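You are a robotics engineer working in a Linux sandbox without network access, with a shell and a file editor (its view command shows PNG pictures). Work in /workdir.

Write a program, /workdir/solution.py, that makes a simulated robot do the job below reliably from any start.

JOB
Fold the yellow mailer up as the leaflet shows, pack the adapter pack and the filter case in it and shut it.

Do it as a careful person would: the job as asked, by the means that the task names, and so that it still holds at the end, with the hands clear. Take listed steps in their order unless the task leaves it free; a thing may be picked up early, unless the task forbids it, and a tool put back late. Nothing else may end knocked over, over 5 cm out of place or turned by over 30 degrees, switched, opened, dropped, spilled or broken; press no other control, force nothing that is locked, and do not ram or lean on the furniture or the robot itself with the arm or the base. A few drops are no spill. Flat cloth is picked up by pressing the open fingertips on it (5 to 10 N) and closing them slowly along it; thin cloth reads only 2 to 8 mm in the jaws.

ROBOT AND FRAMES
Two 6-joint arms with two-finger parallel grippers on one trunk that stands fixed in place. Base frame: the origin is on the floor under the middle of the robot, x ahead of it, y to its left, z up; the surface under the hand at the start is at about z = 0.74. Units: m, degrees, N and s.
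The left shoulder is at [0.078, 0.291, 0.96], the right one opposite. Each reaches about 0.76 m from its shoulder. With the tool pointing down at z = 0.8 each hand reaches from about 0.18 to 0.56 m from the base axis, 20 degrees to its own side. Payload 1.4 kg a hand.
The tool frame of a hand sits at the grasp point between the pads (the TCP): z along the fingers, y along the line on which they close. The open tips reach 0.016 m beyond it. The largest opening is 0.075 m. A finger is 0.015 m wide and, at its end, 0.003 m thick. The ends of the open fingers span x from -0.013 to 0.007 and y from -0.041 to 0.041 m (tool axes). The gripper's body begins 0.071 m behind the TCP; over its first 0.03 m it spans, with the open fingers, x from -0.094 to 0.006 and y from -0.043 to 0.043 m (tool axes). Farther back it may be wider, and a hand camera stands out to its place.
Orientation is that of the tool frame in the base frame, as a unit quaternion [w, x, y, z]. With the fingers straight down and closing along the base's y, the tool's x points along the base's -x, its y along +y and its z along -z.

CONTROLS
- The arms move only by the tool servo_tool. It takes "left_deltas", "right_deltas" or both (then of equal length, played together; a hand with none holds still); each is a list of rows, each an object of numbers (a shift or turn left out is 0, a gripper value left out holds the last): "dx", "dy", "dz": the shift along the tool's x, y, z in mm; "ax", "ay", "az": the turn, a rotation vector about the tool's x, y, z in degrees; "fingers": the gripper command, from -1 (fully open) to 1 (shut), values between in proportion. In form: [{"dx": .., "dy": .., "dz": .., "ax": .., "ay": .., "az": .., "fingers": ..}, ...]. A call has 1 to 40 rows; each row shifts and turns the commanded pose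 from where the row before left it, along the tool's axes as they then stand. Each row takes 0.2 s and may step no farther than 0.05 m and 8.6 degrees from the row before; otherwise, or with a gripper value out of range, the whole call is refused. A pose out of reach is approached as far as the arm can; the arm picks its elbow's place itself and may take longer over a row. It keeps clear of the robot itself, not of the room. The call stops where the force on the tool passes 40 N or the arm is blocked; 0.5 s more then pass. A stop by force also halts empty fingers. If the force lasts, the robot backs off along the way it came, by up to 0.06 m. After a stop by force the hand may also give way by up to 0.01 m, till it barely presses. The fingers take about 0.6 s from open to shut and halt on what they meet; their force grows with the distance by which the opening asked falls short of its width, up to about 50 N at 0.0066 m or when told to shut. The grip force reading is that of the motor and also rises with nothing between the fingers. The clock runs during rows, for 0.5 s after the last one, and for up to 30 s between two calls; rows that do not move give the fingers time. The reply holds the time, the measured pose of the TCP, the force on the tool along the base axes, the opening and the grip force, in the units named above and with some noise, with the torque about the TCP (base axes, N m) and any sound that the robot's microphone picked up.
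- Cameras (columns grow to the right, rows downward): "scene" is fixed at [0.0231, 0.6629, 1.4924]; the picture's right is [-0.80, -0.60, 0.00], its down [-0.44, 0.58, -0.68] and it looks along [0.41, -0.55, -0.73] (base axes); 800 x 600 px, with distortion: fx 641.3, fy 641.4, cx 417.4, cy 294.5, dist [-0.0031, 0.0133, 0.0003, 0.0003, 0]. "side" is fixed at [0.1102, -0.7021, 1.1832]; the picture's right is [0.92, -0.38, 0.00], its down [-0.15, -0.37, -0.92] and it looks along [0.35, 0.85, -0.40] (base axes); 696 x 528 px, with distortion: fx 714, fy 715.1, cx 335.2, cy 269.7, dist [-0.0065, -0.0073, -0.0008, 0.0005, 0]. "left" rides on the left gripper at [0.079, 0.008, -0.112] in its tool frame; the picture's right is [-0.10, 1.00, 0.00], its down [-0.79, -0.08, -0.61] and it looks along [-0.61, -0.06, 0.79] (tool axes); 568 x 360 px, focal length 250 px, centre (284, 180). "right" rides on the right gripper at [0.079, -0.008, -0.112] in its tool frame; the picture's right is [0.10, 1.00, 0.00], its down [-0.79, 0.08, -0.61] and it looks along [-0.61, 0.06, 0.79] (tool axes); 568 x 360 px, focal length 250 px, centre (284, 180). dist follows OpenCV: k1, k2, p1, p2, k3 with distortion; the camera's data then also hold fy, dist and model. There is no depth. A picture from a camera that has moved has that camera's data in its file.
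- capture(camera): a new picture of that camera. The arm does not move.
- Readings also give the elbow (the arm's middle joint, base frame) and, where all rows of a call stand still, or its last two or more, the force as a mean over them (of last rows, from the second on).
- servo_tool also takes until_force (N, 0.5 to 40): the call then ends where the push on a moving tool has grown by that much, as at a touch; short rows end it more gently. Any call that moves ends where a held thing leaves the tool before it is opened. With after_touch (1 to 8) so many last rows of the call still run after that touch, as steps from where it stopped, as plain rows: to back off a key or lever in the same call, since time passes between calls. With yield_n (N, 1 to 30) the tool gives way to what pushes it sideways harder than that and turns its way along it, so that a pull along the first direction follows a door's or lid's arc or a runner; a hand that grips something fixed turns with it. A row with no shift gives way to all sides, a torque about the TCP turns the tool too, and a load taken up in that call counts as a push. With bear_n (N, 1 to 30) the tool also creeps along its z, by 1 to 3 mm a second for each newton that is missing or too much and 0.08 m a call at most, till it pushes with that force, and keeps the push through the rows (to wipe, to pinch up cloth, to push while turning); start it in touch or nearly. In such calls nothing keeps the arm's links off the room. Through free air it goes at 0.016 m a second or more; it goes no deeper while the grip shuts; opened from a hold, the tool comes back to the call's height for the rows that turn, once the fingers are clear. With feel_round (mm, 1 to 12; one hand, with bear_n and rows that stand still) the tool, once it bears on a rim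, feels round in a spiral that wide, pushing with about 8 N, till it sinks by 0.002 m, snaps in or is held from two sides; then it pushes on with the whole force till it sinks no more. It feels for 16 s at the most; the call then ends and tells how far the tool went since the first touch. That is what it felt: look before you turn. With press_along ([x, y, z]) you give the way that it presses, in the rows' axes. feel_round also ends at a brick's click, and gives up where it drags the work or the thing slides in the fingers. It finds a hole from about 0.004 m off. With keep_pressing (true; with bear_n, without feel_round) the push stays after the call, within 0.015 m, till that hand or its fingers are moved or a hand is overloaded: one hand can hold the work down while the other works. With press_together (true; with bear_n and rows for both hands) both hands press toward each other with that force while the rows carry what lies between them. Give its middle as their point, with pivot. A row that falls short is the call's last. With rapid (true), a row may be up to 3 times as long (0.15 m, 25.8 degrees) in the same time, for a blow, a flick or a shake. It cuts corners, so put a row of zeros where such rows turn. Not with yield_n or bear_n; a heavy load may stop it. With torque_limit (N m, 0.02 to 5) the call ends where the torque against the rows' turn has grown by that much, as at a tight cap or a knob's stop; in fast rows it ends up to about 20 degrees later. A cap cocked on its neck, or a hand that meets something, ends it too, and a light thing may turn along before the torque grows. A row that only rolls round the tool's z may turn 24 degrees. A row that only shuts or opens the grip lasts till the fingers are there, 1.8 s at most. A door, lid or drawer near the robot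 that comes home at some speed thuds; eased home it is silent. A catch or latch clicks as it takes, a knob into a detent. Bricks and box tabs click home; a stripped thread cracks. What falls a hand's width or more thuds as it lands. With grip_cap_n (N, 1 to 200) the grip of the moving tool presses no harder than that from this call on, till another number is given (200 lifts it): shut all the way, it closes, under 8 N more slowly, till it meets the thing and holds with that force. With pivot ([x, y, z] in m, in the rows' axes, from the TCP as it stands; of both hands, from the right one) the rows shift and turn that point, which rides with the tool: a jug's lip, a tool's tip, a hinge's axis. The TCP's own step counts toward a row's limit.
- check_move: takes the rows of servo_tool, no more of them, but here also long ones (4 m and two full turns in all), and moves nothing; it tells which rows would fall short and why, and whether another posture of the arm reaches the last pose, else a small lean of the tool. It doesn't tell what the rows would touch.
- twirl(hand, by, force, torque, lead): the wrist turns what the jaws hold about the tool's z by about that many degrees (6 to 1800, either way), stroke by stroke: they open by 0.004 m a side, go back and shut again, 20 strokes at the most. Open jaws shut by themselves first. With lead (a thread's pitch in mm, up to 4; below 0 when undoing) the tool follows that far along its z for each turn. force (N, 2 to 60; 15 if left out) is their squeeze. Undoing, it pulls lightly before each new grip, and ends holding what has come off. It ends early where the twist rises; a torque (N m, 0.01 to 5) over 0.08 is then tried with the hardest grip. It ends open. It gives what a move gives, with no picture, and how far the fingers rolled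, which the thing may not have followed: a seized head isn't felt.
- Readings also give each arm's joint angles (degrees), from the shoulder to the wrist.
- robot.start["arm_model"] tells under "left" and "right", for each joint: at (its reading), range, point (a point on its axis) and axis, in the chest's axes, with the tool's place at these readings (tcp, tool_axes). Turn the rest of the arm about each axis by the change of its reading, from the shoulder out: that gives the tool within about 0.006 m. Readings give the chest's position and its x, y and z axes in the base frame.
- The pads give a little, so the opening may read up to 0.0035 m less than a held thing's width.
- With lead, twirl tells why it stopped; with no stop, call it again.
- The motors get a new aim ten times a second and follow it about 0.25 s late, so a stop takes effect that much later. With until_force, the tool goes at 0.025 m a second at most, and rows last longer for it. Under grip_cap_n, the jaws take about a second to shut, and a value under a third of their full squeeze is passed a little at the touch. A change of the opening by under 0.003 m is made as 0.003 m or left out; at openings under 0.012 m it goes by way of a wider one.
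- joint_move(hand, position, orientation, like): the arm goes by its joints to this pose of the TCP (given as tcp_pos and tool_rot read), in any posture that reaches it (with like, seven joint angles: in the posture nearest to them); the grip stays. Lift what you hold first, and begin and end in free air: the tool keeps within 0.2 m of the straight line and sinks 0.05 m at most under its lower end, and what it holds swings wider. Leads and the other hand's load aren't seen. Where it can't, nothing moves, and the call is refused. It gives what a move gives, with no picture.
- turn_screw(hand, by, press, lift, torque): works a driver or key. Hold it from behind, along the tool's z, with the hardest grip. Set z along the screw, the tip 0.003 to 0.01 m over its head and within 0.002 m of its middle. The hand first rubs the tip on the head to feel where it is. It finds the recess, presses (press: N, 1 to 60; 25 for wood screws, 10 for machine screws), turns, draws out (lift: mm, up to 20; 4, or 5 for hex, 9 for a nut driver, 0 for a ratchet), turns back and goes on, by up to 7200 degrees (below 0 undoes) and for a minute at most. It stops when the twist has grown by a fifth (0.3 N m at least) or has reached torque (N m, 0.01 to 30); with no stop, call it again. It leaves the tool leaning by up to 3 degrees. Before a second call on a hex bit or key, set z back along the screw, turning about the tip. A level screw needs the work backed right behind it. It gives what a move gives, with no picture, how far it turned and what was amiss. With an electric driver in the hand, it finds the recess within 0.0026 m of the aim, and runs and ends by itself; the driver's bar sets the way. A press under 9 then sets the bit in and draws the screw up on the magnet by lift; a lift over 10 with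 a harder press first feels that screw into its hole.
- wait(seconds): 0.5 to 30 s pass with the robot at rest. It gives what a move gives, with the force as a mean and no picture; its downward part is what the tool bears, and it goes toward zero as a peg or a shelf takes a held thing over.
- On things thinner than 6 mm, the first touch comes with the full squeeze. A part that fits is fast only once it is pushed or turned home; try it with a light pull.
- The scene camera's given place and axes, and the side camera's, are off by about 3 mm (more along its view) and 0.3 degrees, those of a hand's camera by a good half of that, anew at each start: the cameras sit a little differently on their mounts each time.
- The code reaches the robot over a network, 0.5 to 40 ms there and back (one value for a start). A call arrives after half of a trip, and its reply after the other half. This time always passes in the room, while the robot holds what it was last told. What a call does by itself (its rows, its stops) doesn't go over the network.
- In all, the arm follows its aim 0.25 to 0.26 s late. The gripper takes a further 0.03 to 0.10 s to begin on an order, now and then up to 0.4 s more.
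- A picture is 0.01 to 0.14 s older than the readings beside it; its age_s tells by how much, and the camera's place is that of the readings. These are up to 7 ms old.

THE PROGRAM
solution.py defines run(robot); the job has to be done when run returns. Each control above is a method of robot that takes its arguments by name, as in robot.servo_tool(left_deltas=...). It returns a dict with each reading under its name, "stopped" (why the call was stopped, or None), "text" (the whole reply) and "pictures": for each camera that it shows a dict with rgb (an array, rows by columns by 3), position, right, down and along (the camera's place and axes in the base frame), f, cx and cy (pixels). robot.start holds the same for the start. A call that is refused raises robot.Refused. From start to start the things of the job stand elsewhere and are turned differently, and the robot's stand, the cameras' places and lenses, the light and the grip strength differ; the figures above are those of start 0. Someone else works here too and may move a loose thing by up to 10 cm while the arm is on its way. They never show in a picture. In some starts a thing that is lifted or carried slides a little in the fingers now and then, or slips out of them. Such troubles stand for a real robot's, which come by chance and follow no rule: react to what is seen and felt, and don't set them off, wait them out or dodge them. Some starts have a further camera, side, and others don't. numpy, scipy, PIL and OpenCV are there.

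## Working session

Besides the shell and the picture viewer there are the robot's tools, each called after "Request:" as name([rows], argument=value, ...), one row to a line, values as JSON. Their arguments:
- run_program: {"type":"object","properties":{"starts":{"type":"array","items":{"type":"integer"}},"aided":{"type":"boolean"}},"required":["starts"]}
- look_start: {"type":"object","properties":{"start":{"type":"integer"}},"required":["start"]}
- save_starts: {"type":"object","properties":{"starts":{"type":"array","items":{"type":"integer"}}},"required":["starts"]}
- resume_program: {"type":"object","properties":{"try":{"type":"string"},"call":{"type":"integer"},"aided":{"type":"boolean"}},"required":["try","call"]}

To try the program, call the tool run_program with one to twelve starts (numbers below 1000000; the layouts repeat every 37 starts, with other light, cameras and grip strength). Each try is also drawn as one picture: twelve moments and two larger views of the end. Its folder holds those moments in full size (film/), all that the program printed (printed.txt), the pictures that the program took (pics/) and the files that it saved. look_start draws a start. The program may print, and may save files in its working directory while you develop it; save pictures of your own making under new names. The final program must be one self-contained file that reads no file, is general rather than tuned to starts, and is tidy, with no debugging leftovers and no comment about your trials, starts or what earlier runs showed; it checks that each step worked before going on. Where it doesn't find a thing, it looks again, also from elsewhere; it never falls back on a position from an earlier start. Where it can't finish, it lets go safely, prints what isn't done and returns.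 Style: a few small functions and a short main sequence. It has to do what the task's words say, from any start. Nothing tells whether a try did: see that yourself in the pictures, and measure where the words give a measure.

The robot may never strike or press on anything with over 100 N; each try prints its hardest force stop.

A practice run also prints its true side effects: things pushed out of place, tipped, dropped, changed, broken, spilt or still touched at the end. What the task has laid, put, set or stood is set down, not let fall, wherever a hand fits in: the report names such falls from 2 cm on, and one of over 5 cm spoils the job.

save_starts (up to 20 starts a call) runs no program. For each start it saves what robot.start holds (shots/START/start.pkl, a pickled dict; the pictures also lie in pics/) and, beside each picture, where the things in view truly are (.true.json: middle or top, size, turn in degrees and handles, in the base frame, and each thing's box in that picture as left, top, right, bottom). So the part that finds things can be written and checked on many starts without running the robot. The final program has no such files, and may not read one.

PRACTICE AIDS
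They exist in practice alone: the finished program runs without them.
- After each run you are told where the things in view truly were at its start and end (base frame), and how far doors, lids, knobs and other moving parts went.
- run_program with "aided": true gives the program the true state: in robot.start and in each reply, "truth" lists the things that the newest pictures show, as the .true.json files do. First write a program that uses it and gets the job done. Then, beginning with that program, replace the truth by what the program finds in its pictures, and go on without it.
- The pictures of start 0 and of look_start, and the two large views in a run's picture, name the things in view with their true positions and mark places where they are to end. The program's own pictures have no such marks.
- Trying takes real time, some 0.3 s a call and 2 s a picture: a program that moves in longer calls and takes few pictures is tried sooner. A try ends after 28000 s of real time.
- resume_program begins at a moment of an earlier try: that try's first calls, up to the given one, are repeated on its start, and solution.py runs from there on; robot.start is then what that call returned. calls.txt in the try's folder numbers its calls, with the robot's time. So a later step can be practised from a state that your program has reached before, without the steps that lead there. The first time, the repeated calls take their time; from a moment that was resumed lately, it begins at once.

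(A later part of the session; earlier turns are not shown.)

View /workdir/v/a.png

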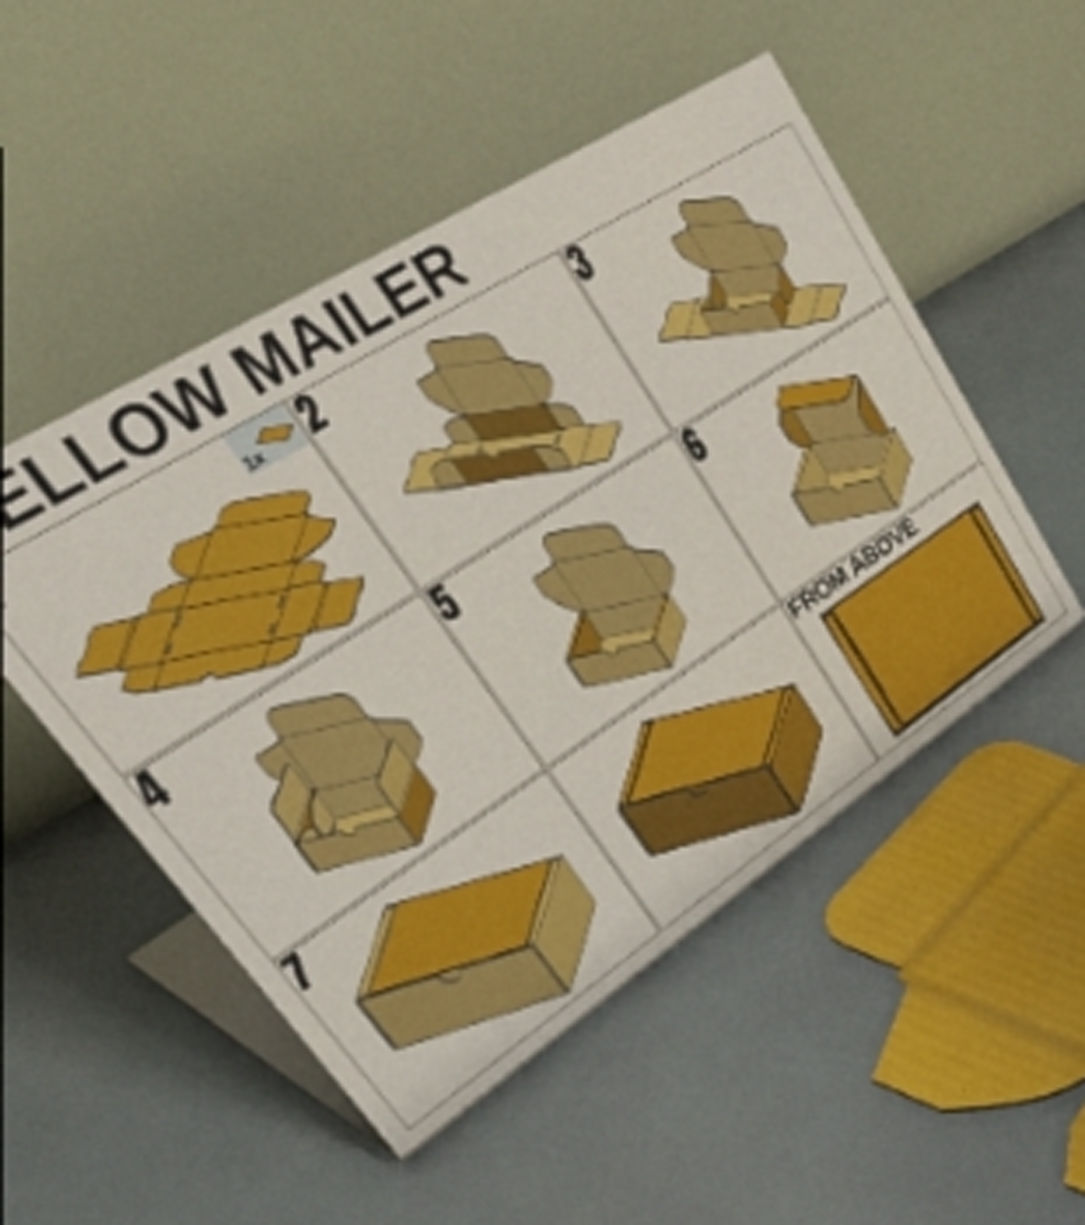

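View /workdir/v/b.png

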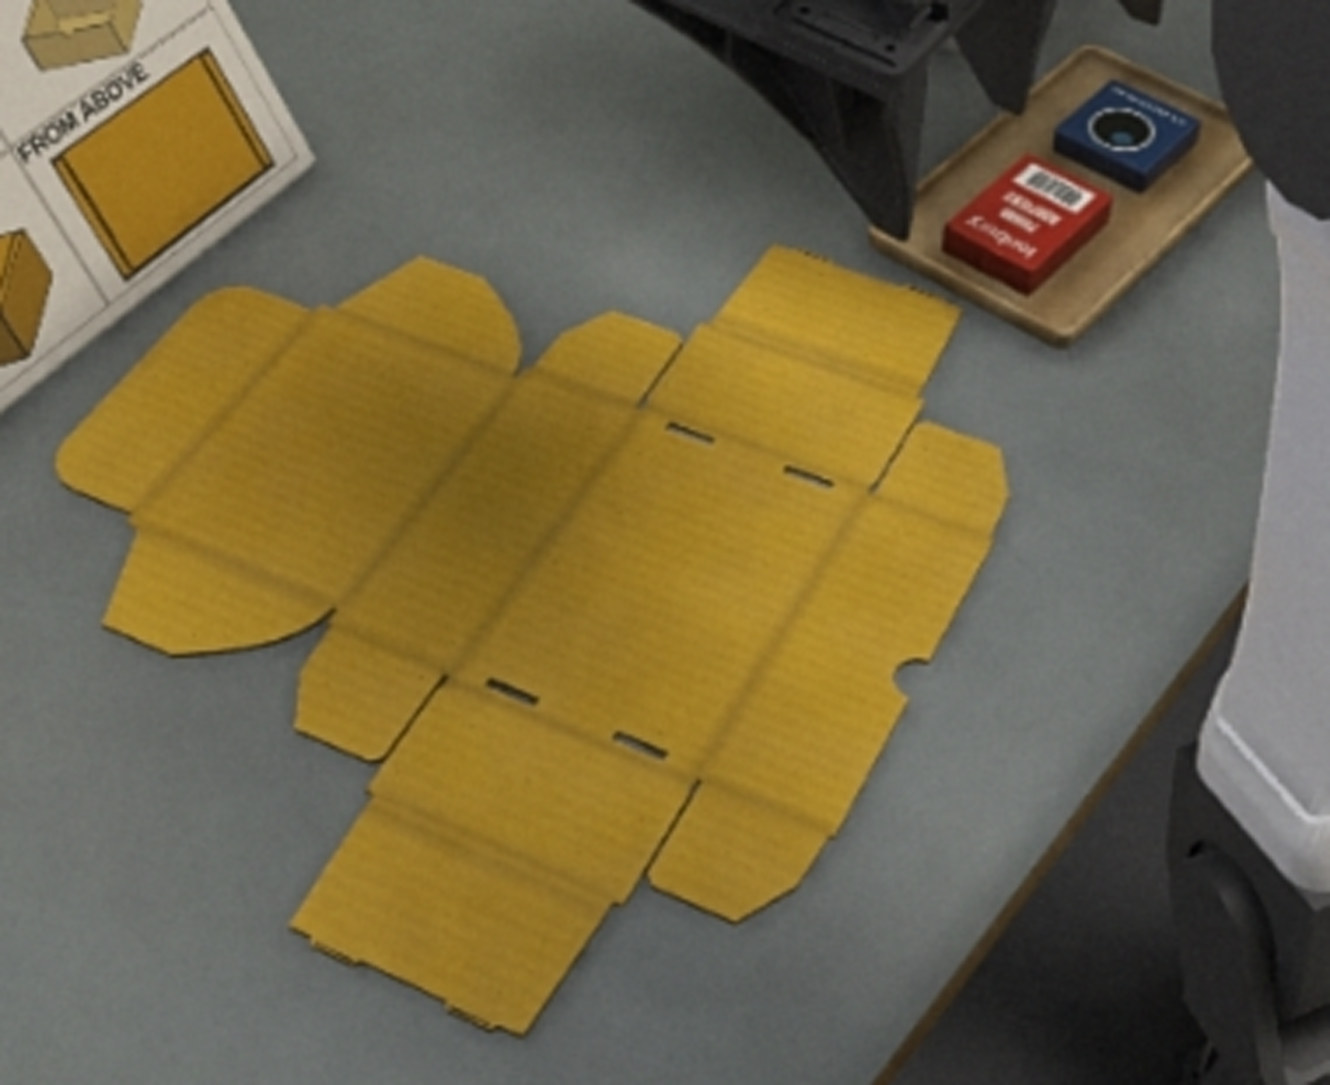

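View /workdir/v/c.png

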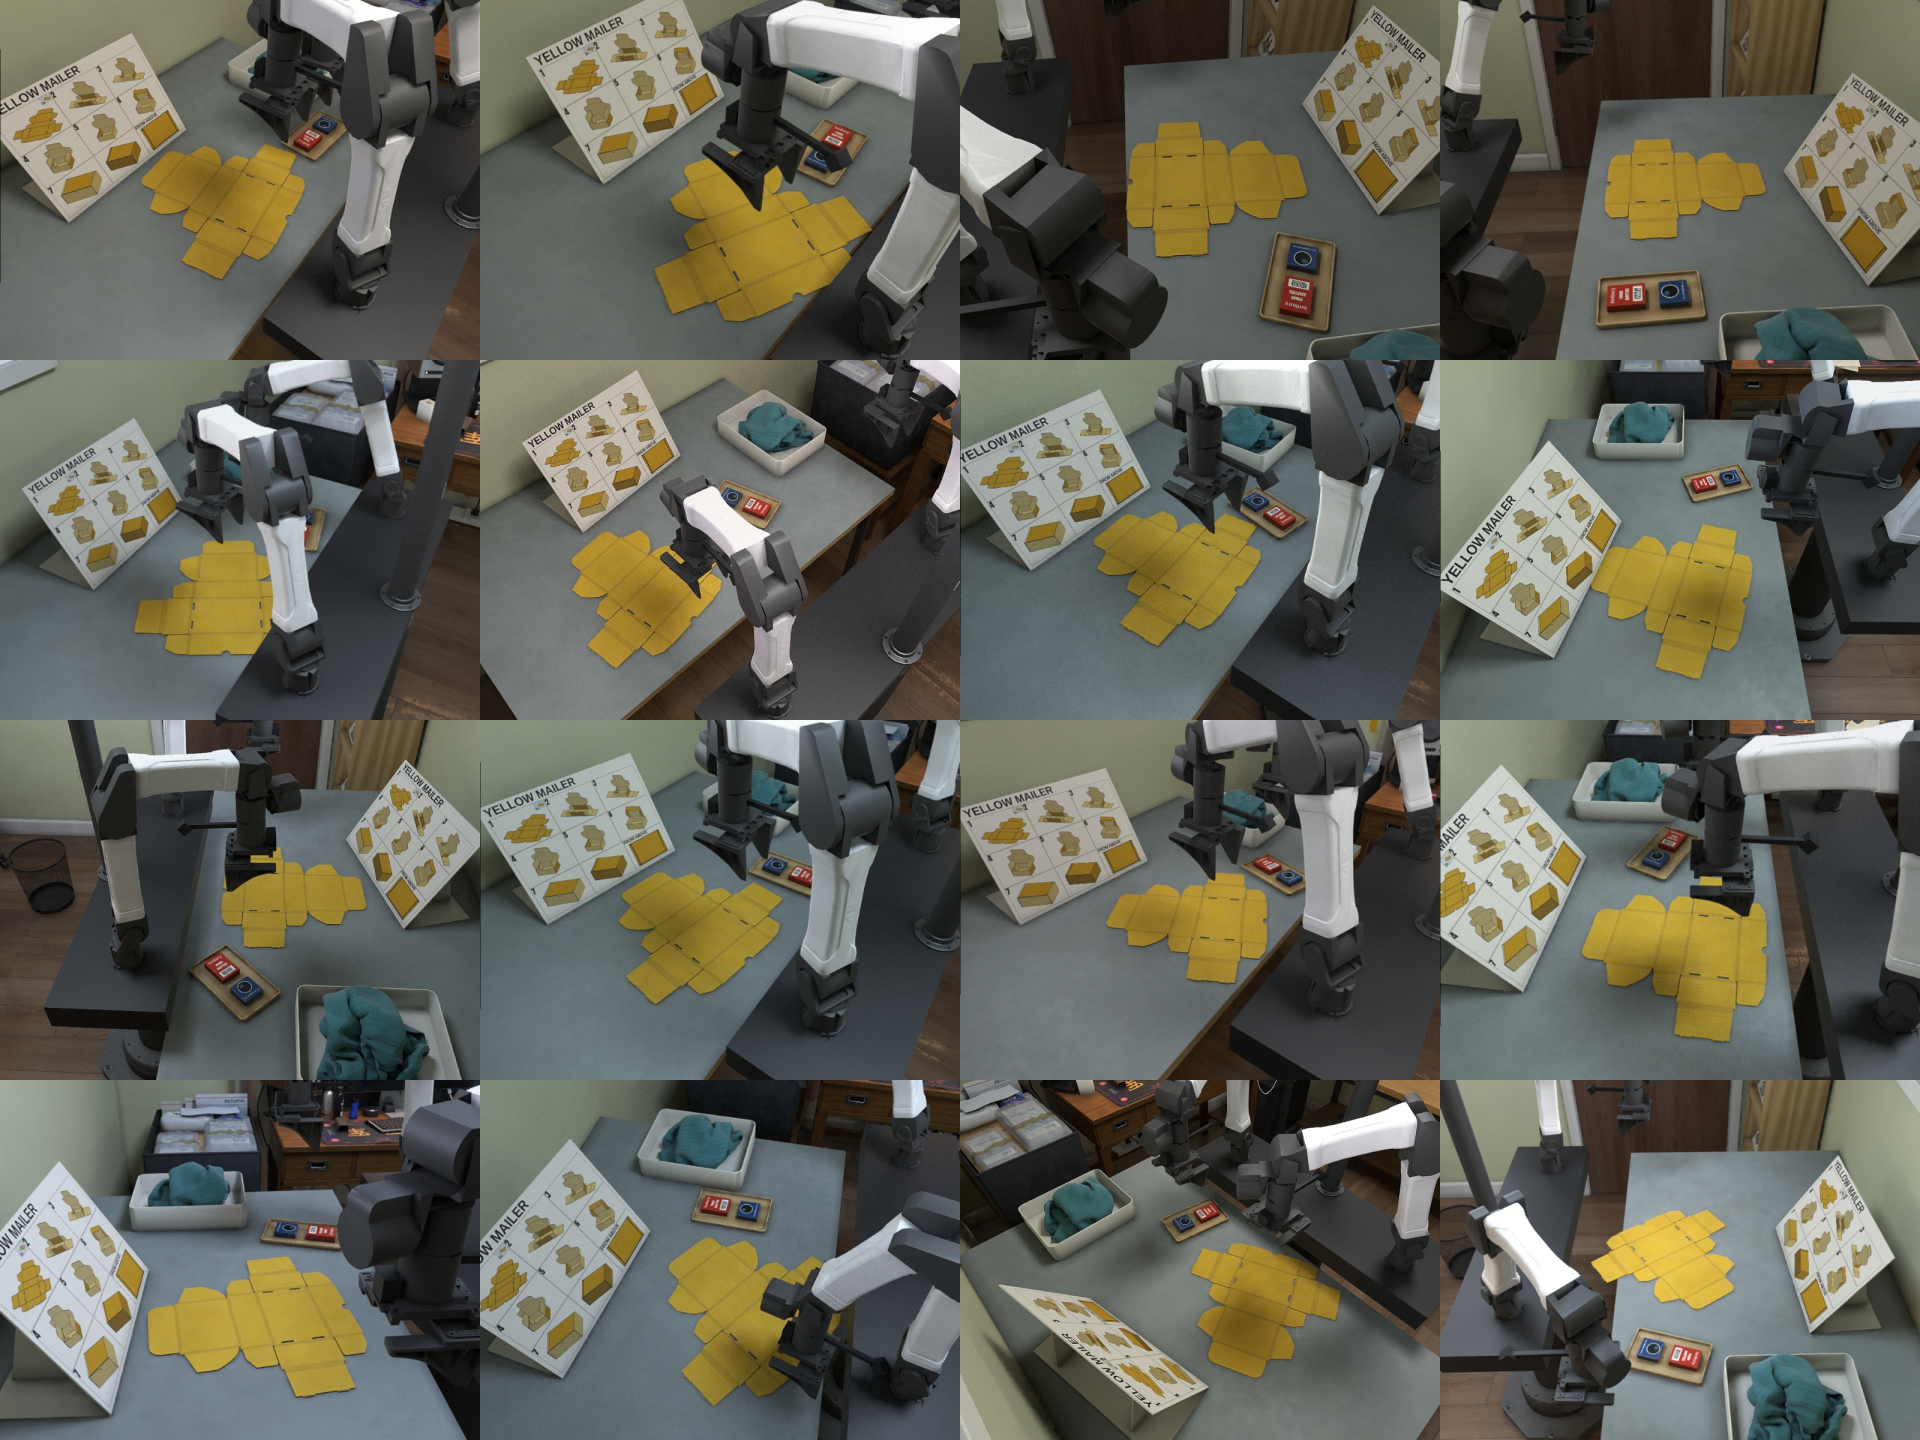

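```bash
cd /workdir; cat > tab.py <<'E'
import json,glob,pickle,numpy as np
names=set()
for s in range(37):
    th={}
    for c in ['scene','side','left','right']:
        try:
            for t in json.load(open(f'shots/{s}/pics/000_{c}.true.json'))['things']: th[t['name']]=t
        except Exception as e: pass
    d=pickle.load(open(f'shots/{s}/start.pkl','rb'))
    m=th['yellow mailer'];i=th['yellow mailer inside']
    names|=set(th)
    g=[(k[:4],v['centre'][:2],v['yaw']) for k,v in th.items() if 'mailer' not in k and 'size' in v]
    print(s,m['centre'],m['yaw'],len(d['pictures']),g, np.round(d['pictures']['scene']['position'],2), set([tuple(m['size'])]) if m['size']!=[0.176, 0.113, 0.003] else '')
print(names)
E
python3 tab.py; python3 - <<'E'
import json
for s in [3,7]:
    th={}
    for c in ['scene','side','left','right']:
        for t in json.load(open(f'/workdir/shots/{s}/pics/000_{c}.true.json'))['things']: th[t['name']]=t
    for k,v in th.items():
        v.pop('box',None)
        if s==3 or 'mailer' not in k: print(v)
E
```

```text
0 [0.395, 0.176, 0.741] -80.0 4 [('adap', [0.385, -0.105], -3.0), ('filt', [0.379, -0.195], -3.0), ('good', [0.382, -0.15], -3.0)] [0.02 0.66 1.49] 
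1 [0.32, 0.228, 0.741] -113.0 4 [('adap', [0.388, -0.13], -173.0), ('filt', [0.376, -0.041], -173.0)] [0.04 0.65 1.48] 
2 [0.417, 0.047, 0.741] -94.0 4 [('adap', [0.597, -0.298], 158.0), ('filt', [0.631, -0.215], 158.0)] [ 0.37 -0.78  1.53] 
3 [0.515, 0.279, 0.741] -90.0 4 [('adap', [0.462, -0.115], 92.0), ('filt', [0.552, -0.112], 92.0), ('good', [0.507, -0.113], 92.0)] [ 0.54 -0.78  1.48] 
4 [0.317, 0.136, 0.741] -151.0 4 [('adap', [0.286, -0.217], 14.0), ('filt', [0.308, -0.305], 14.0), ('good', [0.297, -0.261], 14.0)] [-0.13  0.84  1.65] 
5 [0.488, 0.282, 0.741] -80.0 4 [('adap', [0.527, -0.118], 108.0), ('filt', [0.612, -0.089], 108.0)] [-0.15  0.61  1.9 ] 
6 [0.401, 0.219, 0.741] -87.0 4 [('adap', [0.326, -0.053], 76.0), ('filt', [0.414, -0.075], 76.0)] [0.   0.72 1.45] 
7 [0.469, 0.296, 0.741] -105.0 4 [('adap', [0.456, -0.083], -72.0), ('filt', [0.371, -0.111], -72.0), ('wash', [0.675, -0.328], 180.0)] [0.5  0.76 1.57] 
8 [0.346, 0.073, 0.741] -89.0 4 [('adap', [0.252, -0.227], 44.0), ('filt', [0.314, -0.291], 44.0), ('good', [0.283, -0.259], 44.0)] [ 0.36 -1.01  1.67] 
9 [0.389, 0.179, 0.741] -98.0 4 [('adap', [0.305, -0.13], 93.0), ('filt', [0.394, -0.126], 93.0)] [-0.01  0.66  1.44] 
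10 [0.406, 0.107, 0.741] -61.0 4 [('adap', [0.429, -0.177], -106.0), ('filt', [0.343, -0.152], -106.0), ('good', [0.386, -0.164], -106.0)] [-0.02  0.74  1.35] 
11 [0.353, 0.088, 0.741] -95.0 4 [('adap', [0.471, -0.262], 155.0), ('filt', [0.509, -0.18], 155.0), ('good', [0.49, -0.221], 155.0)] [0.38 0.63 1.46] 
12 [0.411, 0.013, 0.741] -83.0 4 [('adap', [0.29, -0.295], 73.0), ('filt', [0.376, -0.321], 73.0), ('good', [0.333, -0.308], 73.0)] [0.55 0.81 1.35] 
13 [0.33, 0.175, 0.741] -123.0 4 [('adap', [0.526, -0.135], -90.0), ('filt', [0.436, -0.135], -90.0)] [0.32 0.62 1.61] 
14 [0.306, 0.061, 0.741] -64.0 4 [('adap', [0.251, -0.255], 80.0), ('filt', [0.34, -0.271], 80.0), ('good', [0.295, -0.263], 80.0)] [0.81 0.37 1.6 ] 
15 [0.417, 0.052, 0.741] -146.0 4 [('adap', [0.485, -0.379], -107.0), ('filt', [0.399, -0.352], -107.0), ('good', [0.442, -0.366], -107.0)] [ 0.48 -1.09  1.8 ] 
16 [0.337, 0.166, 0.741] -92.0 4 [('adap', [0.298, -0.19], 34.0), ('filt', [0.349, -0.264], 34.0), ('good', [0.323, -0.227], 34.0)] [0.08 0.67 1.5 ] 
17 [0.366, 0.257, 0.741] -103.0 4 [('adap', [0.347, -0.202], 171.0), ('filt', [0.362, -0.113], 171.0)] [-0.    0.73  1.39] 
18 [0.438, 0.139, 0.741] -117.0 4 [('adap', [0.598, -0.159], -113.0), ('filt', [0.515, -0.124], -113.0)] [ 0.24 -0.57  1.62] 
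19 [0.453, 0.165, 0.741] -54.0 4 [('adap', [0.422, -0.238], -129.0), ('filt', [0.352, -0.181], -129.0)] [ 0.2  -0.56  1.7 ] 
20 [0.402, 0.088, 0.741] -115.0 4 [('adap', [0.421, -0.221], -84.0), ('filt', [0.331, -0.23], -84.0)] [0.05 0.62 1.39] 
21 [0.411, 0.141, 0.741] -121.0 4 [('adap', [0.388, -0.247], 0.0), ('filt', [0.389, -0.337], 0.0), ('good', [0.388, -0.292], 0.0), ('wash', [0.625, -0.528], 180.0)] [-0.43 -0.77  2.22] 
22 [0.467, 0.064, 0.741] -21.0 4 [('adap', [0.551, -0.239], -69.0), ('filt', [0.466, -0.271], -69.0), ('good', [0.508, -0.255], -69.0)] [0.91 0.58 1.55] 
23 [0.416, 0.181, 0.741] -84.0 4 [('adap', [0.428, -0.169], 6.0), ('filt', [0.437, -0.258], 6.0)] [ 0.2  -0.5   1.67] 
24 [0.452, 0.284, 0.741] -98.0 4 [('adap', [0.433, -0.116], -163.0), ('filt', [0.407, -0.03], -163.0)] [ 0.15 -0.43  1.67] 
25 [0.4, 0.303, 0.741] 140.0 4 [('adap', [0.432, -0.092], -56.0), ('filt', [0.358, -0.142], -56.0)] [-0.04  1.02  1.53] 
26 [0.467, 0.241, 0.741] -67.0 4 [('adap', [0.483, -0.104], -85.0), ('filt', [0.394, -0.112], -85.0)] [0.46 0.66 1.73] 
27 [0.364, 0.107, 0.741] -107.0 4 [('adap', [0.314, -0.3], -177.0), ('filt', [0.31, -0.21], -177.0), ('good', [0.312, -0.255], -177.0)] [-0.26  0.73  1.69] 
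28 [0.341, 0.097, 0.741] -92.0 4 [('adap', [0.437, -0.265], 117.0), ('filt', [0.517, -0.224], 117.0)] [0.47 0.68 1.42] 
29 [0.458, 0.245, 0.741] -18.0 4 [('adap', [0.519, -0.089], 100.0), ('filt', [0.608, -0.074], 100.0)] [0.03 0.96 1.77] 
30 [0.437, 0.189, 0.741] -118.0 4 [('adap', [0.453, -0.196], -171.0), ('filt', [0.438, -0.108], -171.0)] [0.09 0.61 1.48] 
31 [0.318, 0.261, 0.741] -56.0 4 [('adap', [0.538, -0.079], -115.0), ('filt', [0.456, -0.041], -115.0)] [0.   1.02 1.71] 
32 [0.444, 0.1, 0.741] -109.0 4 [('adap', [0.443, -0.251], 126.0), ('filt', [0.516, -0.199], 126.0), ('good', [0.479, -0.225], 126.0)] [ 0.33 -0.67  1.63] 
33 [0.301, 0.151, 0.741] -19.0 4 [('adap', [0.285, -0.273], 26.0), ('filt', [0.325, -0.353], 26.0)] [ 0.61 -0.82  1.39] 
34 [0.371, 0.017, 0.741] -87.0 4 [('adap', [0.537, -0.299], -126.0), ('filt', [0.463, -0.247], -126.0)] [ 0.21 -0.7   1.61] 
35 [0.454, 0.049, 0.741] -121.0 4 [('adap', [0.544, -0.286], 86.0), ('filt', [0.634, -0.292], 86.0)] [0.54 0.67 1.58] 
36 [0.461, 0.185, 0.741] -36.0 4 [('adap', [0.42, -0.226], 169.0), ('filt', [0.438, -0.137], 169.0)] [ 0.54 -0.79  1.45] 
{'yellow mailer right wall top', 'goods tray', 'yellow mailer left outer wall', 'yellow mailer left back ear', 'yellow mailer front wall', 'filter case', 'yellow mailer right front ear', 'teal t-shirt', 'yellow mailer', 'adapter pack', 'yellow mailer inside', 'yellow mailer tuck flap', 'yellow mailer right inner wall', 'yellow mailer right back ear', 'yellow mailer left lid wing', 'yellow mailer right outer wall', 'yellow mailer right lid wing', 'yellow mailer left front ear', 'washing basket', 'yellow mailer back wall', 'yellow mailer left wall top', 'yellow mailer left inner wall', 'yellow mailer lid'}
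{'name': 'yellow mailer', 'centre': [0.515, 0.279, 0.741], 'size': [0.176, 0.113, 0.003], 'yaw': -90.0, 'tilt': 0, 'foot_top_z': [0.74, 0.743]}
{'name': 'adapter pack', 'centre': [0.462, -0.115, 0.753], 'size': [0.052, 0.072, 0.018], 'yaw': 92.0, 'tilt': 0, 'foot_top_z': [0.744, 0.762]}
{'name': 'yellow mailer inside', 'top': [0.519, 0.279, 0.743], 'size': [0.132, 0.086], 'yaw': -90.0}
{'name': 'filter case', 'centre': [0.552, -0.112, 0.752], 'size': [0.056, 0.056, 0.017], 'yaw': 92.0, 'tilt': 0, 'foot_top_z': [0.744, 0.761]}
{'name': 'yellow mailer left front ear', 'centre': [0.429, 0.389, 0.741], 'handles': [[0.433, 0.408, 0.741]], 'moves': 'turns', 'axis': [1.0, 0.0, 0.0], 'pivot': [0.427, 0.364, 0.741], 'now': -0.0, 'shut_open': [90.0, 0.0]}
{'name': 'yellow mailer left inner wall', 'centre': [0.514, 0.465, 0.741], 'handles': [[0.514, 0.487, 0.741]], 'moves': 'turns', 'axis': [1.0, 0.0, 0.0], 'pivot': [0.514, 0.435, 0.741], 'now': 0.0, 'shut_open': [90.0, 0.0]}
{'name': 'yellow mailer left wall top', 'centre': [0.514, 0.432, 0.741], 'moves': 'turns', 'axis': [1.0, 0.0, 0.0], 'pivot': [0.514, 0.428, 0.741], 'now': 0.0, 'shut_open': [90.0, 0.0]}
{'name': 'yellow mailer left outer wall', 'centre': [0.514, 0.398, 0.741], 'moves': 'turns', 'axis': [1.0, 0.0, 0.0], 'pivot': [0.515, 0.367, 0.741], 'now': -0.0, 'shut_open': [90.0, 0.0]}
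{'name': 'yellow mailer front wall', 'centre': [0.428, 0.279, 0.741], 'moves': 'turns', 'axis': [0.0, 1.0, 0.0], 'pivot': [0.458, 0.279, 0.741], 'now': 0.0, 'shut_open': [90.0, 0.0]}
{'name': 'goods tray', 'centre': [0.507, -0.113, 0.746], 'size': [0.12, 0.2, 0.013], 'yaw': 92.0, 'tilt': 0, 'foot_top_z': [0.74, 0.753]}
{'name': 'yellow mailer left back ear', 'centre': [0.6, 0.389, 0.741], 'handles': [[0.596, 0.409, 0.741]], 'moves': 'turns', 'axis': [1.0, 0.0, 0.0], 'pivot': [0.602, 0.364, 0.741], 'now': 0.0, 'shut_open': [90.0, 0.0]}
{'name': 'adapter pack', 'centre': [0.456, -0.083, 0.753], 'size': [0.052, 0.072, 0.018], 'yaw': -72.0, 'tilt': 0, 'foot_top_z': [0.744, 0.762]}
{'name': 'filter case', 'centre': [0.371, -0.111, 0.752], 'size': [0.056, 0.056, 0.017], 'yaw': -72.0, 'tilt': 0, 'foot_top_z': [0.744, 0.761]}
{'name': 'teal t-shirt', 'centre': [0.669, -0.332, 0.79], 'corners': [[0.764, -0.412, 0.748], [0.787, -0.286, 0.754], [0.583, -0.244, 0.812], [0.566, -0.427, 0.759]], 'top_z': 0.885, 'own_corners': [[0.626, -0.43, 0.746], [0.644, -0.398, 0.745], [0.709, -0.429, 0.775], [0.694, -0.428, 0.748]], 'lies_open': 0.12, 'neck': [0.69, -0.273, 0.823]}
{'name': 'washing basket', 'centre': [0.675, -0.328, 0.775], 'size': [0.3, 0.232, 0.07], 'yaw': 180.0, 'tilt': 0, 'foot_top_z': [0.74, 0.81]}
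```

```bash
cd /workdir; python3 -c "
import cv2,numpy as np
ims=[cv2.resize(cv2.imread(f'shots/{s}/pics/000_scene.png'),(400,300),interpolation=cv2.INTER_AREA) for s in list(range(16,36))]
cv2.imwrite('v/c.png',np.vstack([np.hstack(ims[i*5:i*5+5]) for i in range(4)]))
"
```

```text
(no output)
```

View /workdir/v/c.png

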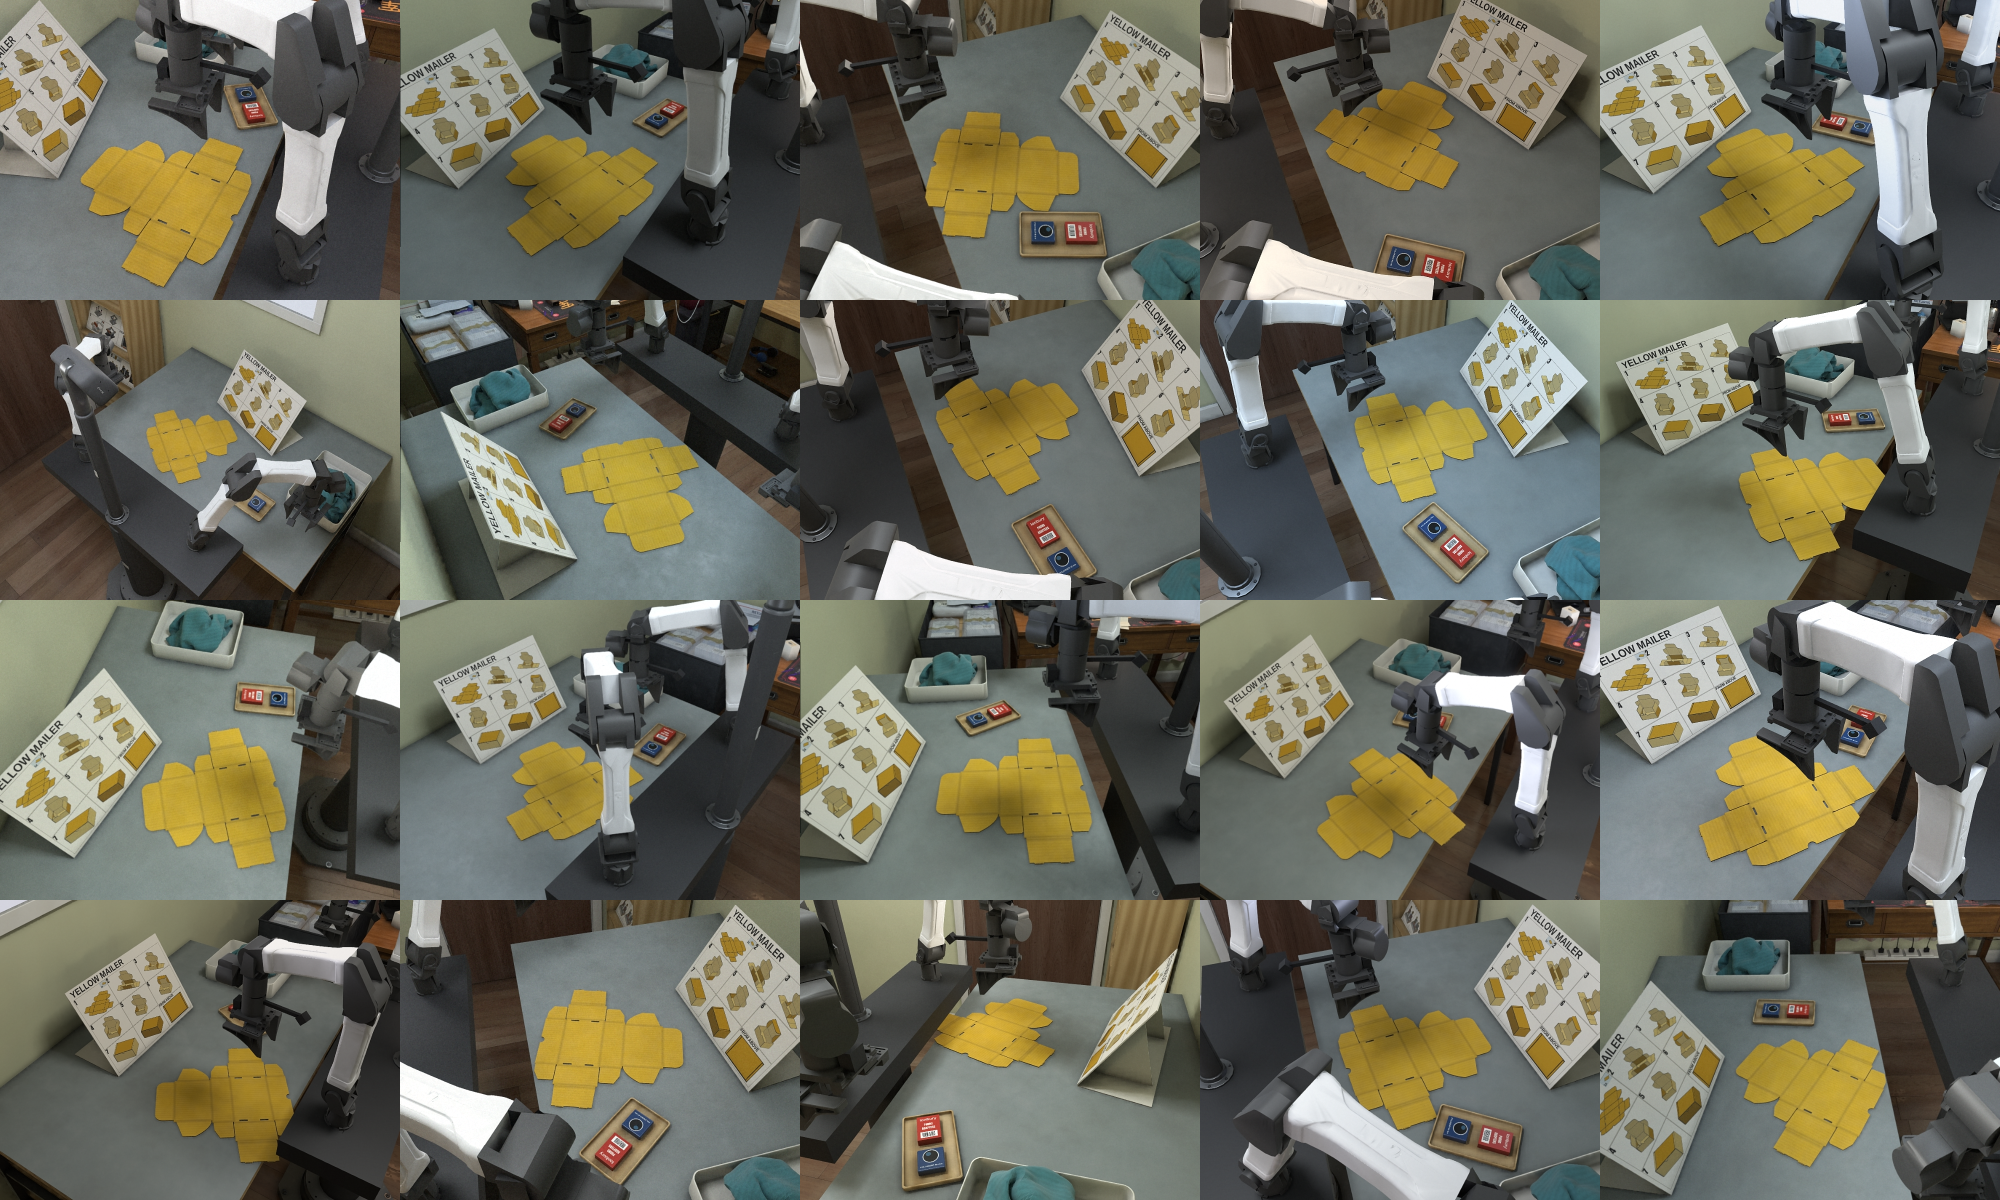

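```bash
cd /workdir; cat > lib0.py <<'E'
import json,pickle,numpy as np,cv2
def truth(s):
    th={}
    for c in ['scene','side','left','right']:
        try:
            for t in json.load(open(f'/workdir/shots/{s}/pics/000_{c}.true.json'))['things']: th[t['name']]=t
        except Exception as e: pass
    return th
def start(s): return pickle.load(open(f'/workdir/shots/{s}/start.pkl','rb'))
def project(cam,P):
    P=np.asarray(P,float)-cam['position']
    x,y,z=P@cam['right'],P@cam['down'],P@cam['along']
    x=x/z;y=y/z
    if 'dist' in cam:
        k1,k2,p1,p2,k3=cam['dist'];r=x*x+y*y
        g=1+k1*r+k2*r*r+k3*r**3
        x,y=x*g+2*p1*x*y+p2*(r+2*x*x),y*g+p1*(r+2*y*y)+2*p2*x*y
    return np.stack([cam['cx']+cam['f']*x,cam['cy']+cam.get('fy',cam['f'])*y],-1)
def mpose(th):
    # least squares pose from all parts
    m=th['yellow mailer'];return np.array(m['centre']),np.radians(m['yaw']+90)
E
python3 - <<'E'
import sys;sys.path.insert(0,'/workdir')
from lib0 import *
from collections import defaultdict
acc=defaultdict(list)
for s in range(37):
    th=truth(s);c,a=mpose(th)
    R=np.array([[np.cos(a),-np.sin(a),0],[np.sin(a),np.cos(a),0],[0,0,1]])
    for k,v in th.items():
        if 'mailer' in k:
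            for f in ['centre','pivot','top']:
                if f in v: acc[k,f].append((np.array(v[f])-c)@R*1000)
            if 'handles' in v: acc[k,'handle'].append((np.array(v['handles'][0])-c)@R*1000)
            if 'axis' in v: acc[k,'axis'].append(np.array(v['axis'])@R); acc[k,'so'].append(v['shut_open'])
for k in sorted(acc): print(k,len(acc[k]),np.round(np.mean(acc[k],0),1))
# rectified
for s,cn in [(7,'scene'),(26,'scene'),(2,'scene')]:
    th=truth(s);c,a=mpose(th);cam=start(s)['pictures'][cn]
    R=np.array([[np.cos(a),-np.sin(a),0],[np.sin(a),np.cos(a),0],[0,0,1]])
    k=3
    u,v=np.meshgrid(np.arange(500*k)/k-250,np.arange(440*k)/k-300)
    P=np.stack([-v,-u,0*u+1.5],-1)/1000@R.T+c
    px=project(cam,P).astype(np.float32)
    im=cv2.remap(cam['rgb'],px[...,0],px[...,1],cv2.INTER_CUBIC)[...,::-1].copy()
    for x in range(-100,300,50): cv2.line(im,(0,(300-x)*k),(20,(300-x)*k),(0,0,255)); cv2.putText(im,str(x),(22,(300-x)*k+4),0,.5,(0,0,255))
    for y in range(-200,250,50): cv2.line(im,((250-y)*k,0),((250-y)*k,20),(0,0,255)); cv2.putText(im,str(y),((250-y)*k-10,35),0,.5,(0,0,255))
    cv2.imwrite(f'/workdir/v/r{s}.png',im)
E
```

```text
('yellow mailer', 'centre') 37 [0. 0. 0.]
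('yellow mailer back wall', 'axis') 28 [ 0. -1.  0.]
('yellow mailer back wall', 'centre') 28 [87.1 -0.   0. ]
('yellow mailer back wall', 'pivot') 28 [56.4 -0.1  0. ]
('yellow mailer back wall', 'so') 28 [90.  0.]
('yellow mailer front wall', 'axis') 36 [-0.  1.  0.]
('yellow mailer front wall', 'centre') 36 [-86.9   0.1   0. ]
('yellow mailer front wall', 'pivot') 36 [-56.7   0.1   0. ]
('yellow mailer front wall', 'so') 36 [90.  0.]
('yellow mailer inside', 'top') 37 [3.9 0.  2. ]
('yellow mailer left back ear', 'axis') 32 [1. 0. 0.]
('yellow mailer left back ear', 'centre') 32 [ 85.5 110.    0. ]
('yellow mailer left back ear', 'handle') 32 [ 81.6 129.4   0. ]
('yellow mailer left back ear', 'pivot') 32 [87.7 85.   0. ]
('yellow mailer left back ear', 'so') 32 [90.  0.]
('yellow mailer left front ear', 'axis') 36 [1. 0. 0.]
('yellow mailer left front ear', 'centre') 36 [-85.8 109.9   0. ]
('yellow mailer left front ear', 'handle') 36 [-81.9 129.4   0. ]
('yellow mailer left front ear', 'pivot') 36 [-87.8  84.8   0. ]
('yellow mailer left front ear', 'so') 36 [90.  0.]
('yellow mailer left inner wall', 'axis') 30 [1. 0. 0.]
('yellow mailer left inner wall', 'centre') 30 [ -0.3 186.2   0. ]
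('yellow mailer left inner wall', 'handle') 30 [ -0.4 208.4   0. ]
('yellow mailer left inner wall', 'pivot') 30 [ -0.2 156.2   0. ]
('yellow mailer left inner wall', 'so') 30 [90.  0.]
('yellow mailer left lid wing', 'axis') 5 [1. 0. 0.]
('yellow mailer left lid wing', 'centre') 5 [172.5 100.2   0. ]
('yellow mailer left lid wing', 'handle') 5 [183.7 121.7   0. ]
('yellow mailer left lid wing', 'pivot') 5 [170.3  77.5   0. ]
('yellow mailer left lid wing', 'so') 5 [90.  0.]
('yellow mailer left outer wall', 'axis') 37 [1. 0. 0.]
('yellow mailer left outer wall', 'centre') 37 [ -0.2 119.1   0. ]
('yellow mailer left outer wall', 'pivot') 37 [-0.  88.2  0. ]
('yellow mailer left outer wall', 'so') 37 [90.  0.]
('yellow mailer left wall top', 'axis') 35 [1. 0. 0.]
('yellow mailer left wall top', 'centre') 35 [ -0.2 152.9   0. ]
('yellow mailer left wall top', 'pivot') 35 [ -0.2 149.3   0. ]
('yellow mailer left wall top', 'so') 35 [90.  0.]
('yellow mailer lid', 'axis') 7 [-0. -1.  0.]
('yellow mailer lid', 'centre') 7 [172.4   0.2   0. ]
('yellow mailer lid', 'pivot') 7 [117.5   0.2   0. ]
('yellow mailer lid', 'so') 7 [90.  0.]
('yellow mailer right back ear', 'axis') 27 [-1. -0.  0.]
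('yellow mailer right back ear', 'centre') 27 [  85.6 -109.9    0. ]
('yellow mailer right back ear', 'handle') 27 [  81.7 -129.4    0. ]
('yellow mailer right back ear', 'pivot') 27 [ 87.6 -84.9   0. ]
('yellow mailer right back ear', 'so') 27 [90.  0.]
('yellow mailer right front ear', 'axis') 33 [-1. -0.  0.]
('yellow mailer right front ear', 'centre') 33 [ -85.6 -109.9    0. ]
('yellow mailer right front ear', 'handle') 33 [ -81.8 -129.5    0. ]
('yellow mailer right front ear', 'pivot') 33 [-87.8 -84.9   0. ]
('yellow mailer right front ear', 'so') 33 [90.  0.]
('yellow mailer right inner wall', 'axis') 25 [-1. -0.  0.]
('yellow mailer right inner wall', 'centre') 25 [-1.000e-01 -1.862e+02  0.000e+00]
('yellow mailer right inner wall', 'handle') 25 [-2.000e-01 -2.083e+02  0.000e+00]
('yellow mailer right inner wall', 'pivot') 25 [   0. -156.    0.]
('yellow mailer right inner wall', 'so') 25 [90.  0.]
('yellow mailer right lid wing', 'axis') 3 [-1. -0.  0.]
('yellow mailer right lid wing', 'centre') 3 [173.6 -98.9   0. ]
('yellow mailer right lid wing', 'handle') 3 [ 185.  -120.6    0. ]
('yellow mailer right lid wing', 'pivot') 3 [171.3 -76.8   0. ]
('yellow mailer right lid wing', 'so') 3 [90.  0.]
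('yellow mailer right outer wall', 'axis') 30 [-1. -0.  0.]
('yellow mailer right outer wall', 'centre') 30 [  -0.  -118.9    0. ]
('yellow mailer right outer wall', 'pivot') 30 [ -0.  -88.3   0. ]
('yellow mailer right outer wall', 'so') 30 [90.  0.]
('yellow mailer right wall top', 'axis') 29 [-1. -0.  0.]
('yellow mailer right wall top', 'centre') 29 [  -0.  -152.8    0. ]
('yellow mailer right wall top', 'pivot') 29 [  -0.  -149.2    0. ]
('yellow mailer right wall top', 'so') 29 [90.  0.]
('yellow mailer tuck flap', 'axis') 2 [ 0. -1.  0.]
('yellow mailer tuck flap', 'centre') 2 [253.5   2.    0. ]
('yellow mailer tuck flap', 'handle') 2 [272.8   1.8   0. ]
('yellow mailer tuck flap', 'pivot') 2 [227.    1.6   0. ]
('yellow mailer tuck flap', 'so') 2 [90.  0.]
```

View /workdir/v/r7.png

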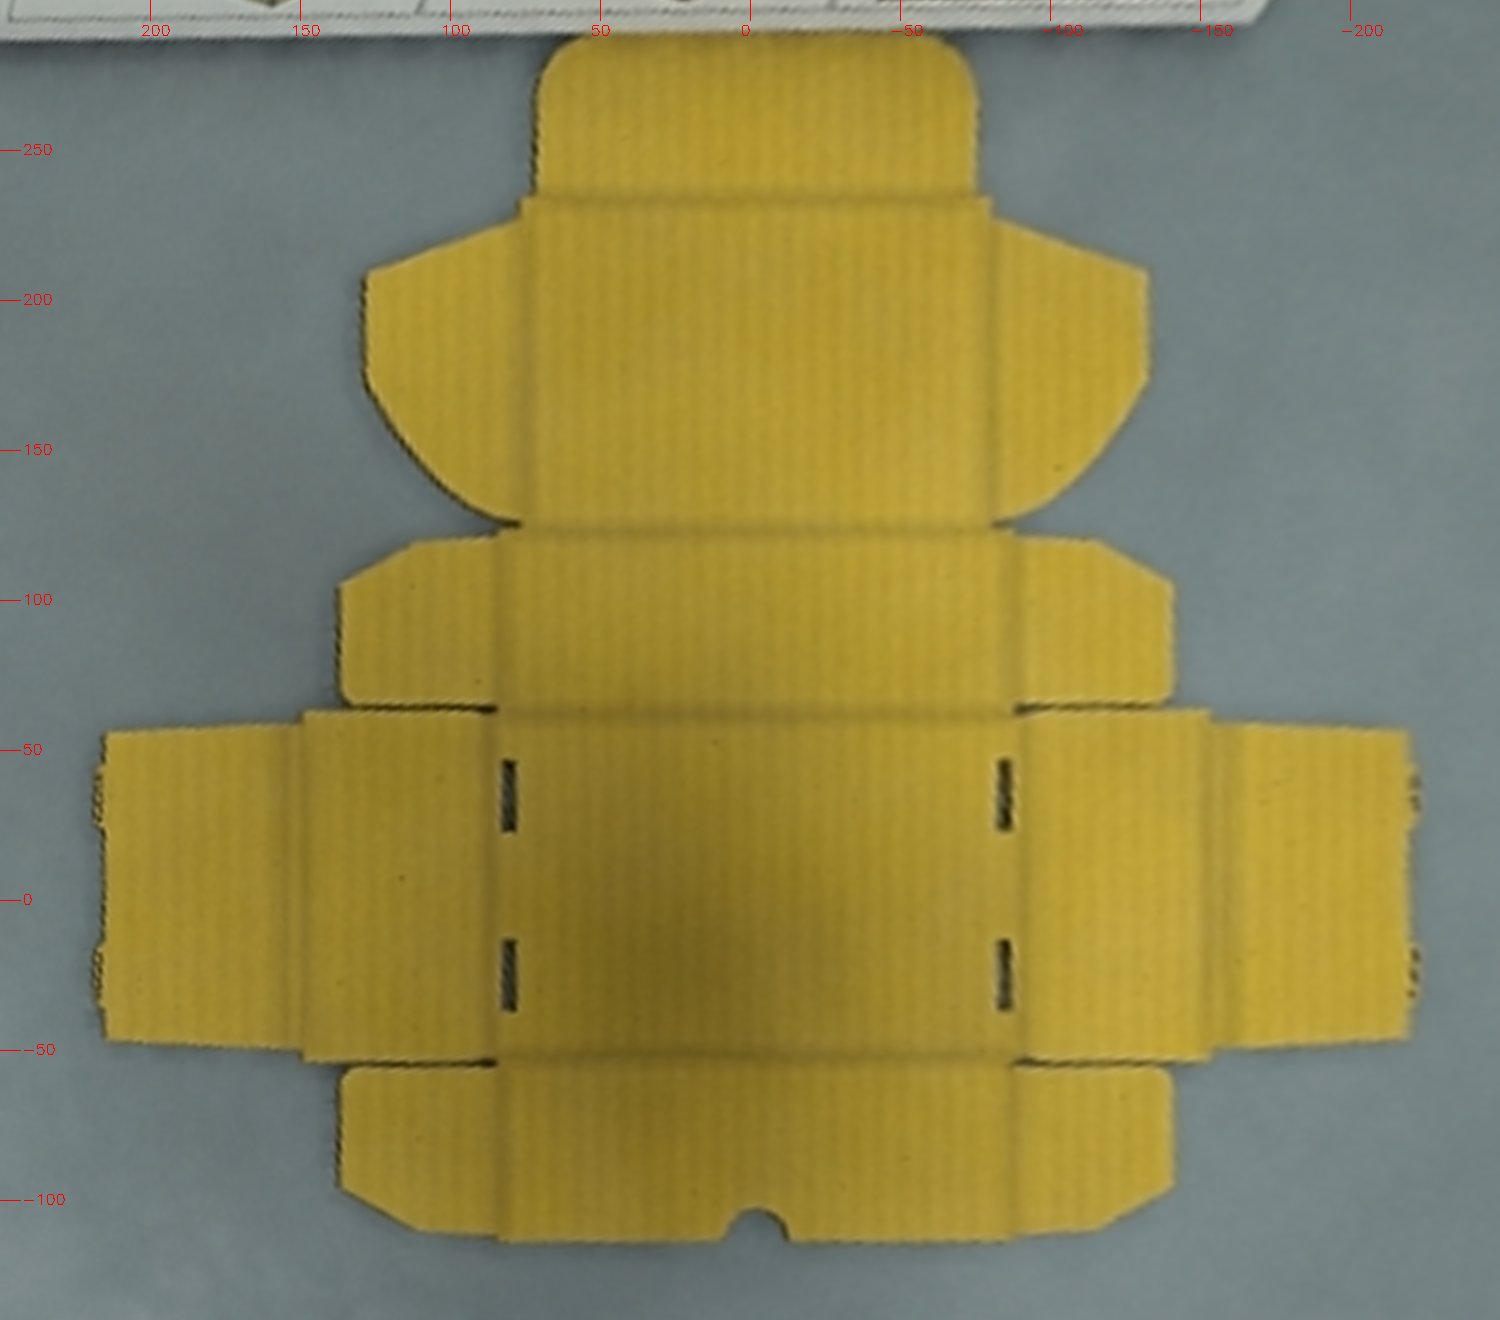

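```bash
cd /workdir; cat > solution.py <<'E'
import numpy as np, time, os, pickle, sys
from scipy.spatial.transform import Rotation as Rot
def run(robot):
    print(os.getcwd(), os.listdir('.'), os.path.exists('/workdir/lib0.py'), sys.version)
    print([a for a in dir(robot) if not a.startswith('_')])
    print(list(robot.start))
    print(robot.start.get('truth'))
    t=time.time()
    def show(r,tag):
        print(tag, round(time.time()-t,2), r['clock'] if 'clock' in r else None, r.get('left_tcp_pos'), r.get('left_tool_rot'), r.get('left_wrist_force'), r['stopped'], list(r['pictures']))
    r=robot.servo_tool(left_deltas=[{}]); show(r,'zero'); print(r['text']); print(list(r))
    for i in range(3):
        r=robot.servo_tool(left_deltas=[{'dz':20}]*2); show(r,'dz40')
    for i in range(3):
        r=robot.servo_tool(left_deltas=[{}]*2); show(r,'zero')
    for i in range(4):
        r=robot.servo_tool(left_deltas=[{'dy':1}]); show(r,'dy1')
    for i in range(4):
        r=robot.servo_tool(left_deltas=[{'dy':-1}]); show(r,'dy-1')
    r=robot.servo_tool(left_deltas=[{'dx':0.5}]*40); show(r,'40rows')
    r=robot.check_move(left_deltas=[{'dz':100}]); print(r); show(r,'check')
    for c in ['left','right','scene','side']:
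        r=robot.capture(camera=c); show(r,c)
    print({k:v for k,v in r.items() if k!='pictures'})
    r=robot.wait(seconds=1); show(r,'wait')
E
```

```text
(no output)
```

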